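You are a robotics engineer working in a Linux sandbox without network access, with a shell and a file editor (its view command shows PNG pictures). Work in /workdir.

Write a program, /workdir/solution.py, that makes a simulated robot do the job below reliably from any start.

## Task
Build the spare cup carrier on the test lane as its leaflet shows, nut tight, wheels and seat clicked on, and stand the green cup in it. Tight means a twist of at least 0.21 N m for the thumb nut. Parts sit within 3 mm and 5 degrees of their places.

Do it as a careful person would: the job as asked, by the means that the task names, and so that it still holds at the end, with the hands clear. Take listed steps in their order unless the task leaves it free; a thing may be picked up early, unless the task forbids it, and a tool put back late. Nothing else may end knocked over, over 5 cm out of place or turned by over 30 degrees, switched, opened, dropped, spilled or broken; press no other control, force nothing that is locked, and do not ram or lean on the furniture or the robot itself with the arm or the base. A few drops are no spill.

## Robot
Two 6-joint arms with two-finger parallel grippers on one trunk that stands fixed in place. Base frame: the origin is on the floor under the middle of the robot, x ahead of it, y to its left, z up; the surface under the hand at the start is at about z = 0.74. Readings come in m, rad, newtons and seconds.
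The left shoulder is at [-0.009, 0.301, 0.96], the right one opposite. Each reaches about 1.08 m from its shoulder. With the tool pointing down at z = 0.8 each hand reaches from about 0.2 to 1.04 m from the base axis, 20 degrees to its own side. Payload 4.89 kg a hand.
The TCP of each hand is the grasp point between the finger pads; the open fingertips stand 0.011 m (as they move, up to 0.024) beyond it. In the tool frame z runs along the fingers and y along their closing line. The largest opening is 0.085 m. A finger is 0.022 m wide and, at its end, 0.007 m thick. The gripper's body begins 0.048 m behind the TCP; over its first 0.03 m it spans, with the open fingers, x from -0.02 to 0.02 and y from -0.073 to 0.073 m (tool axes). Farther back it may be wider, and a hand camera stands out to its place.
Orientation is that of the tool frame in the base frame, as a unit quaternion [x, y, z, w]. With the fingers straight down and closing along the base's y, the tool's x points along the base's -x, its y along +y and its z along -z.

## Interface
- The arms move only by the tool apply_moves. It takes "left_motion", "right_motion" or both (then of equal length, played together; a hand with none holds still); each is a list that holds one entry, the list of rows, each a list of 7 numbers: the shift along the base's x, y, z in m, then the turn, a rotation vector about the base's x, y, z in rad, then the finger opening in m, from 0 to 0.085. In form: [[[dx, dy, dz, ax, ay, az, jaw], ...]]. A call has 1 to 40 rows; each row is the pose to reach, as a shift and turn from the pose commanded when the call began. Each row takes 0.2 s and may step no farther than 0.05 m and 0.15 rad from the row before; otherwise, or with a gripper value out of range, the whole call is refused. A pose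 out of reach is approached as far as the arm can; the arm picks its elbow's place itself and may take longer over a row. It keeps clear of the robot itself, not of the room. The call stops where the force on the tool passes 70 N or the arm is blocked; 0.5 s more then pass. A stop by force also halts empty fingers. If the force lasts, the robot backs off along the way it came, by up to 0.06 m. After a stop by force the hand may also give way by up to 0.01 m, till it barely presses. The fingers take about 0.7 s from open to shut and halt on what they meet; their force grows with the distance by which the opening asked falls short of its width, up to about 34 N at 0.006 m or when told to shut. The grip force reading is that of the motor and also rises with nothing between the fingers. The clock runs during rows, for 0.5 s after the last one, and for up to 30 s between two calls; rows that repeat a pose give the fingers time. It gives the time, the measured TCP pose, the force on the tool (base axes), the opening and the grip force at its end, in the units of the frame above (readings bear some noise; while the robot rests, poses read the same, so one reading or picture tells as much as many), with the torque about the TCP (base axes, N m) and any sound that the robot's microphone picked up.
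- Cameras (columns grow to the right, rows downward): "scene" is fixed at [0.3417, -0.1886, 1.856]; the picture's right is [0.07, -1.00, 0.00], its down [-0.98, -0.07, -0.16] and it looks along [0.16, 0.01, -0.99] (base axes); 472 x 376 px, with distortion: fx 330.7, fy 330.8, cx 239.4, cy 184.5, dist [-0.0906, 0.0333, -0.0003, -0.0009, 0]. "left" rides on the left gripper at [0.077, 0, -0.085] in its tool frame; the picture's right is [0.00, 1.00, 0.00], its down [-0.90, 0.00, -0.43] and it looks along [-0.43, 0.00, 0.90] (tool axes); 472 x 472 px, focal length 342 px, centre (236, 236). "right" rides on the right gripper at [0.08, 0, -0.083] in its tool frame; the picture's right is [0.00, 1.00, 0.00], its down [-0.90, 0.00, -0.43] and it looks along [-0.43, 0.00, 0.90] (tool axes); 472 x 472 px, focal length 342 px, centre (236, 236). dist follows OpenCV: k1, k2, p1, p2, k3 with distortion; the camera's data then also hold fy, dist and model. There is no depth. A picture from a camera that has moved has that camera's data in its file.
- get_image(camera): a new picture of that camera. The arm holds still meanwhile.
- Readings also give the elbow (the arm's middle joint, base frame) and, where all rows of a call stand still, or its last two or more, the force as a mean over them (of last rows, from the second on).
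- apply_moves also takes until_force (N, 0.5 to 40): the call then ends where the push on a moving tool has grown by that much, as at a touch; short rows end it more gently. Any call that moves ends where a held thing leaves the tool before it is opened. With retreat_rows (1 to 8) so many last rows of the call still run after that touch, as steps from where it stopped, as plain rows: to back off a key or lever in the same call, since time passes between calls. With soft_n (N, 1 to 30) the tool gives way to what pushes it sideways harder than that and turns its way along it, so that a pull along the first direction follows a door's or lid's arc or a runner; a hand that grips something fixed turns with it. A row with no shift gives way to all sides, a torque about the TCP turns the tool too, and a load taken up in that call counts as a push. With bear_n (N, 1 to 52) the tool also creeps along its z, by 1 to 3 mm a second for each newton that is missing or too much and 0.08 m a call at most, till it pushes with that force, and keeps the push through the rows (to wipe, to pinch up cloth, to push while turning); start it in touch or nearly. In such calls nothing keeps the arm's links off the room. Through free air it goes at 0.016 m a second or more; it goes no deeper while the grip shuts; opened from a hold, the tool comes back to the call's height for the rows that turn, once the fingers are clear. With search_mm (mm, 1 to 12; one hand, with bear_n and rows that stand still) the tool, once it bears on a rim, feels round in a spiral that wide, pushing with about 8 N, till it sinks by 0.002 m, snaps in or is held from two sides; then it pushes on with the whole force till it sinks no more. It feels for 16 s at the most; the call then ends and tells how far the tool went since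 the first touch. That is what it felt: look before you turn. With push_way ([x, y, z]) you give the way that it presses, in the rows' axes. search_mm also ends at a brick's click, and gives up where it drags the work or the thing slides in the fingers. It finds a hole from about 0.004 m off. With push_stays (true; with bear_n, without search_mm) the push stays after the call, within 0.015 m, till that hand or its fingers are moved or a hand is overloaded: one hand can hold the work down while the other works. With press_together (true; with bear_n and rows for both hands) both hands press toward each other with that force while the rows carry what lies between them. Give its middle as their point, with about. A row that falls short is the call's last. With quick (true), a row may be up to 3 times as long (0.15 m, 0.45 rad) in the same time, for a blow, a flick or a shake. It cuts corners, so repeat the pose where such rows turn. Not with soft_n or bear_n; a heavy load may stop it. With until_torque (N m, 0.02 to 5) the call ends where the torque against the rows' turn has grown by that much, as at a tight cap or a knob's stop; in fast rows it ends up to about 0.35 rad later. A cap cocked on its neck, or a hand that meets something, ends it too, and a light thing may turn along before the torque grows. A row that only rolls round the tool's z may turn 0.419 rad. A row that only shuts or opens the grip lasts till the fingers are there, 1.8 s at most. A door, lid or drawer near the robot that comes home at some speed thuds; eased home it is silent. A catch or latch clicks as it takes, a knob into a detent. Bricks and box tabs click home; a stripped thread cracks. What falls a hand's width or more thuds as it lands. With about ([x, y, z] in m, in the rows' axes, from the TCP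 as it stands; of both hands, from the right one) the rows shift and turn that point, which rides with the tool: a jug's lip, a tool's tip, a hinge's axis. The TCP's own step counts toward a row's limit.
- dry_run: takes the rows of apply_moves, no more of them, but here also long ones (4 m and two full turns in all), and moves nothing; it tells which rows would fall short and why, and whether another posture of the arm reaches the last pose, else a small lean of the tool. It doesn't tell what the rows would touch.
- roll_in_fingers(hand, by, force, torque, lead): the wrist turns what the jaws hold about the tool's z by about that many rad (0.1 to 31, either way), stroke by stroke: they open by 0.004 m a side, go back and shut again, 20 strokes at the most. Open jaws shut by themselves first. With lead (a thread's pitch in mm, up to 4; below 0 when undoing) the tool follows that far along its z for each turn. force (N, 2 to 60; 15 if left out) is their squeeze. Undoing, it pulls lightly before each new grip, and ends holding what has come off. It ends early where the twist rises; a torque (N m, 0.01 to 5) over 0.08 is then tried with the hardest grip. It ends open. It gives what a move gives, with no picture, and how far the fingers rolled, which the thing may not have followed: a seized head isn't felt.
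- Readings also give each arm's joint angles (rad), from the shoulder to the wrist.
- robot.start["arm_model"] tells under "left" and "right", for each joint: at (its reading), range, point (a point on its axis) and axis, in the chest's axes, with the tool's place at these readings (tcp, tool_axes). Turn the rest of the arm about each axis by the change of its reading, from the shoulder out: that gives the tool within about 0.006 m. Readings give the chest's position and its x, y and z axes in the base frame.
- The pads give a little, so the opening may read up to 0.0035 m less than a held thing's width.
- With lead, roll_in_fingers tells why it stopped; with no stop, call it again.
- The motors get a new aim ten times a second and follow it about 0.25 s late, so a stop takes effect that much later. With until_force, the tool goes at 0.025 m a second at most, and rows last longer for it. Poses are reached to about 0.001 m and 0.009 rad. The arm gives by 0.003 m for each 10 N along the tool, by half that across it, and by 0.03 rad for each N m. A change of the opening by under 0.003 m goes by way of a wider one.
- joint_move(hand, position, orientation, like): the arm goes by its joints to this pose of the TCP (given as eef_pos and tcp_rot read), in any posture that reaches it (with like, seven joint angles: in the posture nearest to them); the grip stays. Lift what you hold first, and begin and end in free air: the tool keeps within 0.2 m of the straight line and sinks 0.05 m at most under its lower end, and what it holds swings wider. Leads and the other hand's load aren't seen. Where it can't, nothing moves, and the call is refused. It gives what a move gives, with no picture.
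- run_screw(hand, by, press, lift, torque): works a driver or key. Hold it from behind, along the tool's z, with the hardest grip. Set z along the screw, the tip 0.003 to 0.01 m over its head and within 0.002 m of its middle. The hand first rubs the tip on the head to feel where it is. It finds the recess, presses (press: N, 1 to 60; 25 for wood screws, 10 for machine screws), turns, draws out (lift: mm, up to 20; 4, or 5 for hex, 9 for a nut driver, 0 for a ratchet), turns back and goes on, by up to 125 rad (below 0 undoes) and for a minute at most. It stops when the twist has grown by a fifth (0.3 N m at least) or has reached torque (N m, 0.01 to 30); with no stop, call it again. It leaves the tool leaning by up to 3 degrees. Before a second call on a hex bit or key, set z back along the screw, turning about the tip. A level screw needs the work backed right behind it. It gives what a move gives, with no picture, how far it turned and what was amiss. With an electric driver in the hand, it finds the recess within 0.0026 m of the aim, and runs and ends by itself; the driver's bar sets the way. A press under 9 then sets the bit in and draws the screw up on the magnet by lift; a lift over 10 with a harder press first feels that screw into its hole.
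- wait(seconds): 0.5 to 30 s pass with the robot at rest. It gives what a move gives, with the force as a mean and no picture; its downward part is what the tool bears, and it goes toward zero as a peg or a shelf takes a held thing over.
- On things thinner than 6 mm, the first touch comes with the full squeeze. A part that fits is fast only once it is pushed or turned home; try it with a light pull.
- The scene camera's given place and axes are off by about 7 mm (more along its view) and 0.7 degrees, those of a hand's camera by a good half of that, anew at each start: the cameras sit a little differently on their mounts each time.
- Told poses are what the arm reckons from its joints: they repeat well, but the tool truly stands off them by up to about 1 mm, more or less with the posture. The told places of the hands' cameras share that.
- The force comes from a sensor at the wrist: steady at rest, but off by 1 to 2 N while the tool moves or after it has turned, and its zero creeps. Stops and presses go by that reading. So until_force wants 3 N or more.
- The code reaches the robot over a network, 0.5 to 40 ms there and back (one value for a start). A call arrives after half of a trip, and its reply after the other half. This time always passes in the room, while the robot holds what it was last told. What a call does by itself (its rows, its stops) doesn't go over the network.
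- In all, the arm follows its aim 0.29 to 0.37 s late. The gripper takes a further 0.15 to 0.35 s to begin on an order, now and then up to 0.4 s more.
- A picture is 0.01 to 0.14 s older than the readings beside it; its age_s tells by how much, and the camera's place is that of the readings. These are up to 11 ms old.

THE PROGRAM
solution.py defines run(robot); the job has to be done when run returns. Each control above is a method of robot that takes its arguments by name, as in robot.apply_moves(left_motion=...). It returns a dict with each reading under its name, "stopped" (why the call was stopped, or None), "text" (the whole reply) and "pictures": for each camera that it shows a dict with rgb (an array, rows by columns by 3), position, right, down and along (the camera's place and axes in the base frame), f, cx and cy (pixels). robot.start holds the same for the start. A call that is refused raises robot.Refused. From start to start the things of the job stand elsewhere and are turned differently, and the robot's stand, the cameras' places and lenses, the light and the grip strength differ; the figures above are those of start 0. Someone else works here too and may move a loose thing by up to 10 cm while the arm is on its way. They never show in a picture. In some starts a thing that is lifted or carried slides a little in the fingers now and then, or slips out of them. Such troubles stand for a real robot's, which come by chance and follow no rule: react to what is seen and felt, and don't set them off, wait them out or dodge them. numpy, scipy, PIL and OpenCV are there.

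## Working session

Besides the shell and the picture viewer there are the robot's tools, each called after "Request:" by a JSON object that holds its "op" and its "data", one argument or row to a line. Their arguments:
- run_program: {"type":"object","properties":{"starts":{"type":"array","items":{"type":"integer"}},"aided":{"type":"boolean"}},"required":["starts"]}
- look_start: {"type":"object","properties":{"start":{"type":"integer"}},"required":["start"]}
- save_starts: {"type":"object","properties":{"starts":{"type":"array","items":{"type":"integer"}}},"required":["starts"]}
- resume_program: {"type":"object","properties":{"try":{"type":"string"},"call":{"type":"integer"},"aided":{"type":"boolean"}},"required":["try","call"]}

Start 0 reads:
t: 0.0
left_eef_pos: [0.5595, -0.0258, 1.0124]
left_tcp_rot: [0.0, 1.0, 0.0, 0.0]
left_ft_force: [0.0, 0.0, 0.0]
left_ft_torque: [0.0, 0.0, 0.0]
left_grip_width: 0.0851
left_grasp_force: 0.1
left_joint angles: [0.527, 0.426, 0.0, 1.384, 1.81, 1.571, 0.527]
left_elbow: [0.2079, 0.3261, 1.347]
right_eef_pos: [0.4077, -0.3847, 1.041]
right_tcp_rot: [0.0, 1.0, 0.0, 0.0]
right_ft_force: [0.0, 0.0, 0.0]
right_ft_torque: [0.0, 0.0, 0.0]
right_grip_width: 0.0851
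right_grasp_force: 0.0
right_joint angles: [-0.293, -0.394, 0.0, 2.143, 1.749, 1.571, -0.293]
right_elbow: [-0.094, -0.3662, 1.3521]
chest position: [-0.0001, -0.0002, 0.9599]
chest axes: [[1.0, 0.0004, 0.0], [-0.0004, 1.0, 0.0], [0.0, 0.0, 1.0]]
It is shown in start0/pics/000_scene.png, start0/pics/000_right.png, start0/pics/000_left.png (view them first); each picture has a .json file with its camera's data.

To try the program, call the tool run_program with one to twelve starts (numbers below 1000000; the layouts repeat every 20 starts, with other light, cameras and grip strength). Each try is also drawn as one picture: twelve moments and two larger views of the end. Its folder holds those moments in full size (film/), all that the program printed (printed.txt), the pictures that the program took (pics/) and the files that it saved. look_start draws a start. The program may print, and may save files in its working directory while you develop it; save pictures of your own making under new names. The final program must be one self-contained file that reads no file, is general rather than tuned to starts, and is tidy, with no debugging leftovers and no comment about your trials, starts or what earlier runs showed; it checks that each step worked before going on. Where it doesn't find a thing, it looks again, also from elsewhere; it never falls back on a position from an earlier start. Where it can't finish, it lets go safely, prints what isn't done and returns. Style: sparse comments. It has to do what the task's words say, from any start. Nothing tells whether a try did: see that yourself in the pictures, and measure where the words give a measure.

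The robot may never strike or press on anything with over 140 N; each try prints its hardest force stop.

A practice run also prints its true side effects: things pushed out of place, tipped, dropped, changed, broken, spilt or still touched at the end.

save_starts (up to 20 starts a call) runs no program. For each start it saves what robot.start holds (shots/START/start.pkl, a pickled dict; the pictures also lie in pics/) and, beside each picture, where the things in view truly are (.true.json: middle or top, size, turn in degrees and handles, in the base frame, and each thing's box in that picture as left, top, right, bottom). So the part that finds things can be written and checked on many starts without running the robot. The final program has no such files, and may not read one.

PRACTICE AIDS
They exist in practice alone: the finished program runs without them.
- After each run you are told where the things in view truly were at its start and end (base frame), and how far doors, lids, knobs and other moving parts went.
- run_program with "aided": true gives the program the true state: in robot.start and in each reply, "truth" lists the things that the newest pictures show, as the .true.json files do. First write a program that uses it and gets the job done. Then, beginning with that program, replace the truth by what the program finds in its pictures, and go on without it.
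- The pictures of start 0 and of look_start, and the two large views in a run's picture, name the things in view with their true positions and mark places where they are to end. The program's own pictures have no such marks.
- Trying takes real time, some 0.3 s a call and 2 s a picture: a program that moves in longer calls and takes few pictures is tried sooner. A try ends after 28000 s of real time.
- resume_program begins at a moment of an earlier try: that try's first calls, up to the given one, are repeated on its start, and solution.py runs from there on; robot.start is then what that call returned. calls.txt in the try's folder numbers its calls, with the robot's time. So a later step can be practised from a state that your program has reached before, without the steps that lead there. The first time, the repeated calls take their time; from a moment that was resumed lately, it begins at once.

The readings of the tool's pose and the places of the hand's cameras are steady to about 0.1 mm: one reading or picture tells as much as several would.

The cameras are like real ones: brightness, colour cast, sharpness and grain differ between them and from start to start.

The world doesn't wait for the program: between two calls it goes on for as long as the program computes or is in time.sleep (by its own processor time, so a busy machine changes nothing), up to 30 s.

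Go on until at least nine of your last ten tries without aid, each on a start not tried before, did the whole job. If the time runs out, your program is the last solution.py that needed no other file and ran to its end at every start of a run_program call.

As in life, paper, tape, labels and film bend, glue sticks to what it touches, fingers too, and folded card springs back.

```bash
cd /workdir; ls -laR . | head -50; cat start0/pics/*.json; nproc; python3 -c "import cv2, scipy, numpy; print(cv2.__version__, scipy.__version__, numpy.__version__)"
```

```text
.:
total 16
drwxr-xr-x  4 agent agent 4096 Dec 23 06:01 .
drwxr-xr-x 22 root  root  4096 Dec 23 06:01 ..
drwxr-xr-x  2 agent agent 4096 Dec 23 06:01 pics
drwxr-xr-x  3 agent agent 4096 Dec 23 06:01 start0

./pics:
total 8
drwxr-xr-x 2 agent agent 4096 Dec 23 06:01 .
drwxr-xr-x 4 agent agent 4096 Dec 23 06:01 ..

./start0:
total 12
drwxr-xr-x 3 agent agent 4096 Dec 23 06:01 .
drwxr-xr-x 4 agent agent 4096 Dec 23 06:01 ..
drwxr-xr-x 2 agent agent 4096 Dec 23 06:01 pics

./start0/pics:
total 912
drwxr-xr-x 2 agent agent   4096 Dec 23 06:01 .
drwxr-xr-x 3 agent agent   4096 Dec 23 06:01 ..
-rw-r--r-- 1 agent agent    196 Jan  1  1970 000_left.json
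-rw-r--r-- 1 agent agent 355348 Jan  1  1970 000_left.png
-rw-r--r-- 1 agent agent    194 Jan  1  1970 000_right.json
-rw-r--r-- 1 agent agent 325856 Jan  1  1970 000_right.png
-rw-r--r-- 1 agent agent    277 Jan  1  1970 000_scene.json
-rw-r--r-- 1 agent agent 227136 Jan  1  1970 000_scene.png
{"position": [0.4828, -0.0254, 1.0964], "right": [-0.0011, 1.0, -0.0002], "down": [0.9021, 0.001, 0.4315], "along": [0.4315, 0.0003, -0.9021], "f": 342.2, "cx": 236.0, "cy": 236.0, "age_s": 0.031}{"position": [0.3268, -0.3853, 1.1243], "right": [-0.0013, 1.0, -0.0001], "down": [0.9019, 0.0012, 0.432], "along": [0.432, 0.0005, -0.9019], "f": 342.2, "cx": 236.0, "cy": 236.0, "age_s": 0.02}{"position": [0.3417, -0.1886, 1.856], "right": [0.0674, -0.9977, 0.0], "down": [-0.9843, -0.0665, -0.1636], "along": [0.1633, 0.011, -0.9865], "f": 330.7, "cx": 239.4, "cy": 184.5, "fy": 330.8, "dist": [-0.0906, 0.0333, -0.0003, -0.0009, 0], "model": "radial", "age_s": 0.103}2
4.12.0 1.16.1 2.3.5
```

View /workdir/start0/pics/000_scene.png

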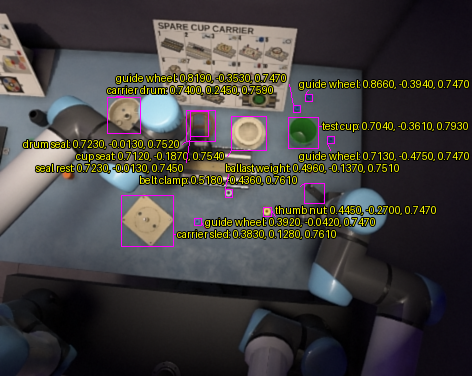

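View /workdir/start0/pics/000_right.png

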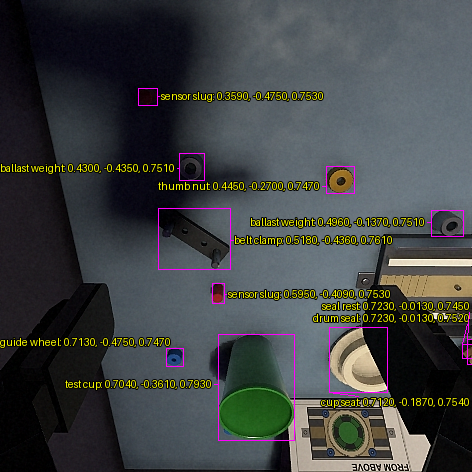

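View /workdir/start0/pics/000_left.png

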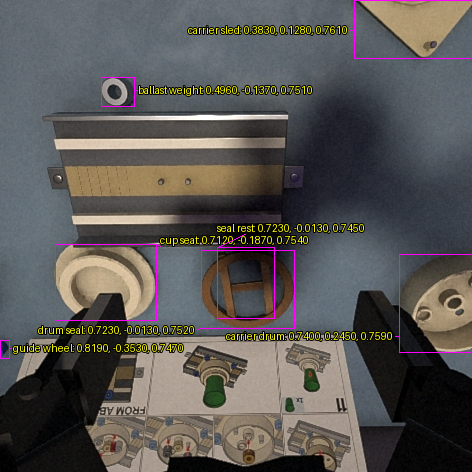

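Request:
{"op": "save_starts", "data": {
  "starts": [0,1,2,3,4,5,6,7,8,9,10,11,12,13,14,15,16,17,18,19]
}}

```text
shots/0: start.pkl, pics/000_scene.true.json, pics/000_right.true.json, pics/000_left.true.json
shots/1: start.pkl, pics/000_scene.true.json, pics/000_right.true.json, pics/000_left.true.json
shots/2: start.pkl, pics/000_scene.true.json, pics/000_right.true.json, pics/000_left.true.json
shots/3: start.pkl, pics/000_scene.true.json, pics/000_right.true.json, pics/000_left.true.json
shots/4: start.pkl, pics/000_scene.true.json, pics/000_right.true.json, pics/000_left.true.json
shots/5: start.pkl, pics/000_scene.true.json, pics/000_right.true.json, pics/000_left.true.json
shots/6: start.pkl, pics/000_scene.true.json, pics/000_right.true.json, pics/000_left.true.json
shots/7: start.pkl, pics/000_scene.true.json, pics/000_right.true.json, pics/000_left.true.json
shots/8: start.pkl, pics/000_scene.true.json, pics/000_right.true.json, pics/000_left.true.json
shots/9: start.pkl, pics/000_scene.true.json, pics/000_right.true.json, pics/000_left.true.json
shots/10: start.pkl, pics/000_scene.true.json, pics/000_right.true.json, pics/000_left.true.json
shots/11: start.pkl, pics/000_scene.true.json, pics/000_right.true.json, pics/000_left.true.json
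shots/12: start.pkl, pics/000_scene.true.json, pics/000_right.true.json, pics/000_left.true.json
shots/13: start.pkl, pics/000_scene.true.json, pics/000_right.true.json, pics/000_left.true.json
shots/14: start.pkl, pics/000_scene.true.json, pics/000_right.true.json, pics/000_left.true.json
shots/15: start.pkl, pics/000_scene.true.json, pics/000_right.true.json, pics/000_left.true.json
shots/16: start.pkl, pics/000_scene.true.json, pics/000_right.true.json, pics/000_left.true.json
shots/17: start.pkl, pics/000_scene.true.json, pics/000_right.true.json, pics/000_left.true.json
shots/18: start.pkl, pics/000_scene.true.json, pics/000_right.true.json, pics/000_left.true.json
shots/19: start.pkl, pics/000_scene.true.json, pics/000_right.true.json, pics/000_left.true.json
```

```bash
cd /workdir; ls -R shots | head -30; cat shots/0/pics/*scene*.true.json
```

```text
shots:
0
1
10
11
12
13
14
15
16
17
18
19
2
3
4
5
6
7
8
9

shots/0:
pics
start.pkl

shots/0/pics:
000_left.json
000_left.png
000_left.true.json
{"time_s": 0.0, "things": [{"name": "belt clamp", "centre": [0.518, -0.436, 0.761], "size": [0.09, 0.026, 0.042], "yaw": 54.0, "tilt": 0, "foot_top_z": [0.74, 0.782], "box": [304, 183, 324, 203]}, {"name": "carrier sled", "centre": [0.383, 0.128, 0.761], "size": [0.139, 0.119, 0.041], "yaw": -124.0, "tilt": 0, "foot_top_z": [0.74, 0.781], "box": [121, 195, 173, 246]}, {"name": "drum seal", "centre": [0.723, -0.013, 0.752], "size": [0.114, 0.114, 0.005], "yaw": -83.0, "tilt": 0, "foot_top_z": [0.75, 0.755], "box": [186, 110, 215, 141]}, {"name": "carrier drum", "centre": [0.74, 0.245, 0.759], "size": [0.122, 0.122, 0.038], "yaw": -139.0, "tilt": 0, "foot_top_z": [0.74, 0.778], "box": [107, 97, 140, 133]}, {"name": "ballast weight", "centre": [0.496, -0.137, 0.751], "size": [0.025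, 0.025, 0.022], "yaw": -125.0, "tilt": 0, "foot_top_z": [0.74, 0.762], "box": [225, 189, 232, 197]}, {"name": "sensor slug", "centre": [0.595, -0.409, 0.753], "size": [0.014, 0.014, 0.026], "yaw": 137.0, "tilt": 0, "foot_top_z": [0.74, 0.766]}, {"name": "ballast weight", "centre": [0.43, -0.435, 0.751], "size": [0.025, 0.025, 0.022], "yaw": 8.0, "tilt": 0, "foot_top_z": [0.74, 0.762]}, {"name": "sensor slug", "centre": [0.359, -0.475, 0.753], "size": [0.014, 0.014, 0.026], "yaw": 48.0, "tilt": 0, "foot_top_z": [0.74, 0.766]}, {"name": "test cup", "centre": [0.704, -0.361, 0.793], "size": [0.088, 0.085, 0.106], "yaw": 147.0, "tilt": 0, "foot_top_z": [0.74, 0.846], "box": [288, 117, 318, 148]}, {"name": "guide wheel", "centre": [0.866, -0.394, 0.747], "size": [0.022, 0.022, 0.014], "yaw": -52.0, "tilt": 0, "foot_top_z": [0.74, 0.754], "box": [305, 94, 312, 101]}, {"name": "guide wheel", "centre": [0.392, -0.042, 0.747], "size": [0.022, 0.022, 0.014], "yaw": 163.0, "tilt": 0, "foot_top_z": [0.74, 0.754], "box": [194, 218, 201, 225]}, {"name": "guide wheel", "centre": [0.713, -0.475, 0.747], "size": [0.022, 0.022, 0.014], "yaw": 23.0, "tilt": 0, "foot_top_z": [0.74, 0.754], "box": [327, 136, 334, 143]}, {"name": "guide wheel", "centre": [0.819, -0.353, 0.747], "size": [0.022, 0.022, 0.014], "yaw": -7.0, "tilt": 0, "foot_top_z": [0.74, 0.754], "box": [293, 105, 300, 112]}, {"name": "thumb nut", "centre": [0.445, -0.27, 0.747], "size": [0.028, 0.028, 0.014], "yaw": 50.0, "tilt": 0, "foot_top_z": [0.74, 0.754], "box": [263, 207, 271, 216]}, {"name": "cup seat", "centre": [0.712, -0.187, 0.754], "size": [0.122, 0.122, 0.028], "yaw": 93.0, "tilt": 0, "foot_top_z": [0.74, 0.768], "box": [231, 116, 266, 150]}, {"name": "seal rest", "centre": [0.723, -0.013, 0.745], "size": [0.06,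 0.105, 0.01], "yaw": -83.0, "tilt": 0, "foot_top_z": [0.74, 0.75], "box": [190, 111, 208, 136]}]}
```

```bash
cd /workdir; python3 -c "
import pickle, json, numpy as np
s=pickle.load(open('shots/0/start.pkl','rb'))
for k,v in s.items():
    if k=='pictures':
        for c,p in v.items(): print(c,{a:(b if a!='rgb' else b.shape) for a,b in p.items()})
    else: print(k,':',v)
"
cat shots/0/pics/000_left.true.json; echo; cat shots/0/pics/000_right.true.json
python3 -c "
from PIL import Image
import numpy as np
W=Image.new('RGB',(472*4,376*3))
for i in range(12):
    W.paste(Image.open(f'shots/{i}/pics/000_scene.png'),((i%4)*472,(i//4)*376))
W.save('m1.png')
W=Image.new('RGB',(472*4,376*2))
for i in range(8):
    W.paste(Image.open(f'shots/{i+12}/pics/000_scene.png'),((i%4)*472,(i//4)*376))
W.save('m2.png')
"
```

```text
stopped : None
text : t: 0.0
left_eef_pos: [0.5595, -0.0258, 1.0124]
left_tcp_rot: [0.0, 1.0, 0.0, 0.0]
left_ft_force: [0.0, 0.0, 0.0]
left_ft_torque: [0.0, 0.0, 0.0]
left_grip_width: 0.0851
left_grasp_force: 0.1
left_joint angles: [0.527, 0.426, 0.0, 1.384, 1.81, 1.571, 0.527]
left_elbow: [0.2079, 0.3261, 1.347]
right_eef_pos: [0.4077, -0.3847, 1.041]
right_tcp_rot: [0.0, 1.0, 0.0, 0.0]
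right_ft_force: [0.0, 0.0, 0.0]
right_ft_torque: [0.0, 0.0, 0.0]
right_grip_width: 0.0851
right_grasp_force: 0.0
right_joint angles: [-0.293, -0.394, 0.0, 2.143, 1.749, 1.571, -0.293]
right_elbow: [-0.094, -0.3662, 1.3521]
chest position: [-0.0001, -0.0002, 0.9599]
chest axes: [[1.0, 0.0004, 0.0], [-0.0004, 1.0, 0.0], [0.0, 0.0, 1.0]]
t : 0.0
left_eef_pos : [0.5595, -0.0258, 1.0124]
left_tcp_rot : [0.0, 1.0, 0.0, 0.0]
left_ft_force : [0.0, 0.0, 0.0]
left_ft_torque : [0.0, 0.0, 0.0]
left_grip_width : 0.0851
left_grasp_force : 0.1
left_joint angles : [0.527, 0.426, 0.0, 1.384, 1.81, 1.571, 0.527]
left_elbow : [0.2079, 0.3261, 1.347]
right_eef_pos : [0.4077, -0.3847, 1.041]
right_tcp_rot : [0.0, 1.0, 0.0, 0.0]
right_ft_force : [0.0, 0.0, 0.0]
right_ft_torque : [0.0, 0.0, 0.0]
right_grip_width : 0.0851
right_grasp_force : 0.0
right_joint angles : [-0.293, -0.394, 0.0, 2.143, 1.749, 1.571, -0.293]
right_elbow : [-0.094, -0.3662, 1.3521]
chest position : [-0.0001, -0.0002, 0.9599]
chest axes : [[1.0, 0.0004, 0.0], [-0.0004, 1.0, 0.0], [0.0, 0.0, 1.0]]
scene {'position': array([ 0.3417, -0.1886,  1.856 ]), 'right': array([ 0.0674, -0.9977,  0.    ]), 'down': array([-0.9843, -0.0665, -0.1636]), 'along': array([ 0.1633,  0.011 , -0.9865]), 'f': 330.7, 'cx': 239.4, 'cy': 184.5, 'fy': 330.8, 'dist': array([-0.0906,  0.0333, -0.0003, -0.0009,  0.    ]), 'model': 'radial', 'age_s': 0.103, 'rgb': (376, 472, 3)}
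right {'position': array([ 0.3268, -0.3853,  1.1243]), 'right': array([-1.3e-03,  1.0e+00, -1.0e-04]), 'down': array([0.9019, 0.0012, 0.432 ]), 'along': array([ 4.320e-01,  5.000e-04, -9.019e-01]), 'f': 342.2, 'cx': 236.0, 'cy': 236.0, 'age_s': 0.02, 'rgb': (472, 472, 3)}
left {'position': array([ 0.4828, -0.0254,  1.0964]), 'right': array([-1.1e-03,  1.0e+00, -2.0e-04]), 'down': array([0.9021, 0.001 , 0.4315]), 'along': array([ 4.315e-01,  3.000e-04, -9.021e-01]), 'f': 342.2, 'cx': 236.0, 'cy': 236.0, 'age_s': 0.031, 'rgb': (472, 472, 3)}
arm_model : {'left': {'at': [0.52709, 0.42516, 0.0, 1.38422, 1.80903, 1.5708, 0.52744], 'range': [[-2.96706, 2.96706], [-1.65806, 1.95477], [0.0, 0.0], [0.03491, 2.86234], [-1.15192, 4.76475], [-2.96706, 2.96706], [-3.05433, 3.05433]], 'point': [[0.06, 0.42, 0.0], [-0.0094, 0.3007, 0.0], [-0.0094, 0.3007, 0.0], [0.208, 0.3258, 0.3872], [0.5372, 0.1342, 0.2945], [0.4733, 0.0244, 0.2945], [0.5597, -0.0259, 0.1945]], 'axis': [[0.0, 0.0, -1.0], [0.503, 0.8643, 0.0], [0.0, 0.0, 0.0], [0.503, 0.8643, 0.0], [-0.503, -0.8643, 0.0], [0.8643, -0.503, -0.0003], [0.0003, -0.0001, 1.0]], 'slides': [False, False, False, False, False, False, False], 'tcp': [0.5597, -0.0258, 0.0524], 'tool_axes': [[-1.0, -0.0004, 0.0003], [-0.0004, 1.0, 0.0001], [-0.0003, 0.0001, -1.0]]}, 'right': {'at': [-0.29304, -0.3941, 0.0, 2.14292, 1.74899, 1.57062, -0.29339], 'range': [[-2.96706, 2.96706], [-1.65806, 1.95477], [0.0, 0.0], [0.03491, 2.86234], [-1.15192, 4.76475], [-2.96706, 2.96706], [-3.05433, 3.05433]], 'point': [[0.06, -0.42, 0.0], [0.0999, -0.2879, 0.0], [0.0999, -0.2879, 0.0], [-0.0942, -0.3662, 0.3924], [0.2751, -0.4776, 0.323], [0.3118, -0.356, 0.323], [0.4076, -0.3849, 0.223]], 'axis': [[0.0, 0.0, 1.0], [0.2888, 0.9574, 0.0], [0.0, 0.0, 0.0], [0.2888, 0.9574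, 0.0], [-0.2888, -0.9574, 0.0], [-0.9574, 0.2888, -0.0002], [0.0002, 0.0, -1.0]], 'slides': [False, False, False, False, False, False, False], 'tcp': [0.4076, -0.3849, 0.081], 'tool_axes': [[-1.0, -0.0004, -0.0002], [-0.0004, 1.0, 0.0], [0.0002, 0.0, -1.0]]}}
{"time_s": 0.0, "things": [{"name": "belt clamp", "centre": [0.518, -0.436, 0.761], "size": [0.09, 0.026, 0.042], "yaw": 54.0, "tilt": 0, "foot_top_z": [0.74, 0.782]}, {"name": "carrier sled", "centre": [0.383, 0.128, 0.761], "size": [0.139, 0.119, 0.041], "yaw": -124.0, "tilt": 0, "foot_top_z": [0.74, 0.781], "box": [354, 0, 472, 58]}, {"name": "drum seal", "centre": [0.723, -0.013, 0.752], "size": [0.114, 0.114, 0.005], "yaw": -83.0, "tilt": 0, "foot_top_z": [0.75, 0.755], "box": [201, 250, 294, 328]}, {"name": "carrier drum", "centre": [0.74, 0.245, 0.759], "size": [0.122, 0.122, 0.038], "yaw": -139.0, "tilt": 0, "foot_top_z": [0.74, 0.778], "box": [399, 254, 472, 352]}, {"name": "ballast weight", "centre": [0.496, -0.137, 0.751], "size": [0.025, 0.025, 0.022], "yaw": -125.0, "tilt": 0, "foot_top_z": [0.74, 0.762], "box": [101, 77, 134, 106]}, {"name": "sensor slug", "centre": [0.595, -0.409, 0.753], "size": [0.014, 0.014, 0.026], "yaw": 137.0, "tilt": 0, "foot_top_z": [0.74, 0.766]}, {"name": "ballast weight", "centre": [0.43, -0.435, 0.751], "size": [0.025, 0.025, 0.022], "yaw": 8.0, "tilt": 0, "foot_top_z": [0.74, 0.762]}, {"name": "sensor slug", "centre": [0.359, -0.475, 0.753], "size": [0.014, 0.014, 0.026], "yaw": 48.0, "tilt": 0, "foot_top_z": [0.74, 0.766]}, {"name": "test cup", "centre": [0.704, -0.361, 0.793], "size": [0.088, 0.085, 0.106], "yaw": 147.0, "tilt": 0, "foot_top_z": [0.74, 0.846]}, {"name": "guide wheel", "centre": [0.866, -0.394, 0.747], "size": [0.022, 0.022, 0.014], "yaw": -52.0, "tilt":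 0, "foot_top_z": [0.74, 0.754]}, {"name": "guide wheel", "centre": [0.392, -0.042, 0.747], "size": [0.022, 0.022, 0.014], "yaw": 163.0, "tilt": 0, "foot_top_z": [0.74, 0.754]}, {"name": "guide wheel", "centre": [0.713, -0.475, 0.747], "size": [0.022, 0.022, 0.014], "yaw": 23.0, "tilt": 0, "foot_top_z": [0.74, 0.754]}, {"name": "guide wheel", "centre": [0.819, -0.353, 0.747], "size": [0.022, 0.022, 0.014], "yaw": -7.0, "tilt": 0, "foot_top_z": [0.74, 0.754], "box": [0, 340, 9, 358]}, {"name": "thumb nut", "centre": [0.445, -0.27, 0.747], "size": [0.028, 0.028, 0.014], "yaw": 50.0, "tilt": 0, "foot_top_z": [0.74, 0.754]}, {"name": "cup seat", "centre": [0.712, -0.187, 0.754], "size": [0.122, 0.122, 0.028], "yaw": 93.0, "tilt": 0, "foot_top_z": [0.74, 0.768], "box": [55, 244, 156, 320]}, {"name": "seal rest", "centre": [0.723, -0.013, 0.745], "size": [0.06, 0.105, 0.01], "yaw": -83.0, "tilt": 0, "foot_top_z": [0.74, 0.75], "box": [217, 247, 274, 318]}]}
{"time_s": 0.0, "things": [{"name": "belt clamp", "centre": [0.518, -0.436, 0.761], "size": [0.09, 0.026, 0.042], "yaw": 54.0, "tilt": 0, "foot_top_z": [0.74, 0.782], "box": [158, 208, 230, 269]}, {"name": "carrier sled", "centre": [0.383, 0.128, 0.761], "size": [0.139, 0.119, 0.041], "yaw": -124.0, "tilt": 0, "foot_top_z": [0.74, 0.781]}, {"name": "drum seal", "centre": [0.723, -0.013, 0.752], "size": [0.114, 0.114, 0.005], "yaw": -83.0, "tilt": 0, "foot_top_z": [0.75, 0.755], "box": [462, 344, 472, 358]}, {"name": "carrier drum", "centre": [0.74, 0.245, 0.759], "size": [0.122, 0.122, 0.038], "yaw": -139.0, "tilt": 0, "foot_top_z": [0.74, 0.778]}, {"name": "ballast weight", "centre": [0.496, -0.137, 0.751], "size": [0.025, 0.025, 0.022], "yaw": -125.0, "tilt": 0, "foot_top_z": [0.74, 0.762], "box": [431, 210, 463, 236]}, {"name":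 "sensor slug", "centre": [0.595, -0.409, 0.753], "size": [0.014, 0.014, 0.026], "yaw": 137.0, "tilt": 0, "foot_top_z": [0.74, 0.766], "box": [212, 283, 224, 303]}, {"name": "ballast weight", "centre": [0.43, -0.435, 0.751], "size": [0.025, 0.025, 0.022], "yaw": 8.0, "tilt": 0, "foot_top_z": [0.74, 0.762], "box": [179, 153, 204, 180]}, {"name": "sensor slug", "centre": [0.359, -0.475, 0.753], "size": [0.014, 0.014, 0.026], "yaw": 48.0, "tilt": 0, "foot_top_z": [0.74, 0.766], "box": [138, 88, 157, 105]}, {"name": "test cup", "centre": [0.704, -0.361, 0.793], "size": [0.088, 0.085, 0.106], "yaw": 147.0, "tilt": 0, "foot_top_z": [0.74, 0.846], "box": [218, 334, 294, 440]}, {"name": "guide wheel", "centre": [0.866, -0.394, 0.747], "size": [0.022, 0.022, 0.014], "yaw": -52.0, "tilt": 0, "foot_top_z": [0.74, 0.754]}, {"name": "guide wheel", "centre": [0.392, -0.042, 0.747], "size": [0.022, 0.022, 0.014], "yaw": 163.0, "tilt": 0, "foot_top_z": [0.74, 0.754]}, {"name": "guide wheel", "centre": [0.713, -0.475, 0.747], "size": [0.022, 0.022, 0.014], "yaw": 23.0, "tilt": 0, "foot_top_z": [0.74, 0.754], "box": [166, 348, 183, 366]}, {"name": "guide wheel", "centre": [0.819, -0.353, 0.747], "size": [0.022, 0.022, 0.014], "yaw": -7.0, "tilt": 0, "foot_top_z": [0.74, 0.754]}, {"name": "thumb nut", "centre": [0.445, -0.27, 0.747], "size": [0.028, 0.028, 0.014], "yaw": 50.0, "tilt": 0, "foot_top_z": [0.74, 0.754], "box": [326, 166, 354, 193]}, {"name": "cup seat", "centre": [0.712, -0.187, 0.754], "size": [0.122, 0.122, 0.028], "yaw": 93.0, "tilt": 0, "foot_top_z": [0.74, 0.768], "box": [329, 327, 387, 392]}, {"name": "seal rest", "centre": [0.723, -0.013, 0.745], "size": [0.06, 0.105, 0.01], "yaw": -83.0, "tilt": 0, "foot_top_z": [0.74, 0.75], "box": [467, 339, 472, 364]}]}
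```

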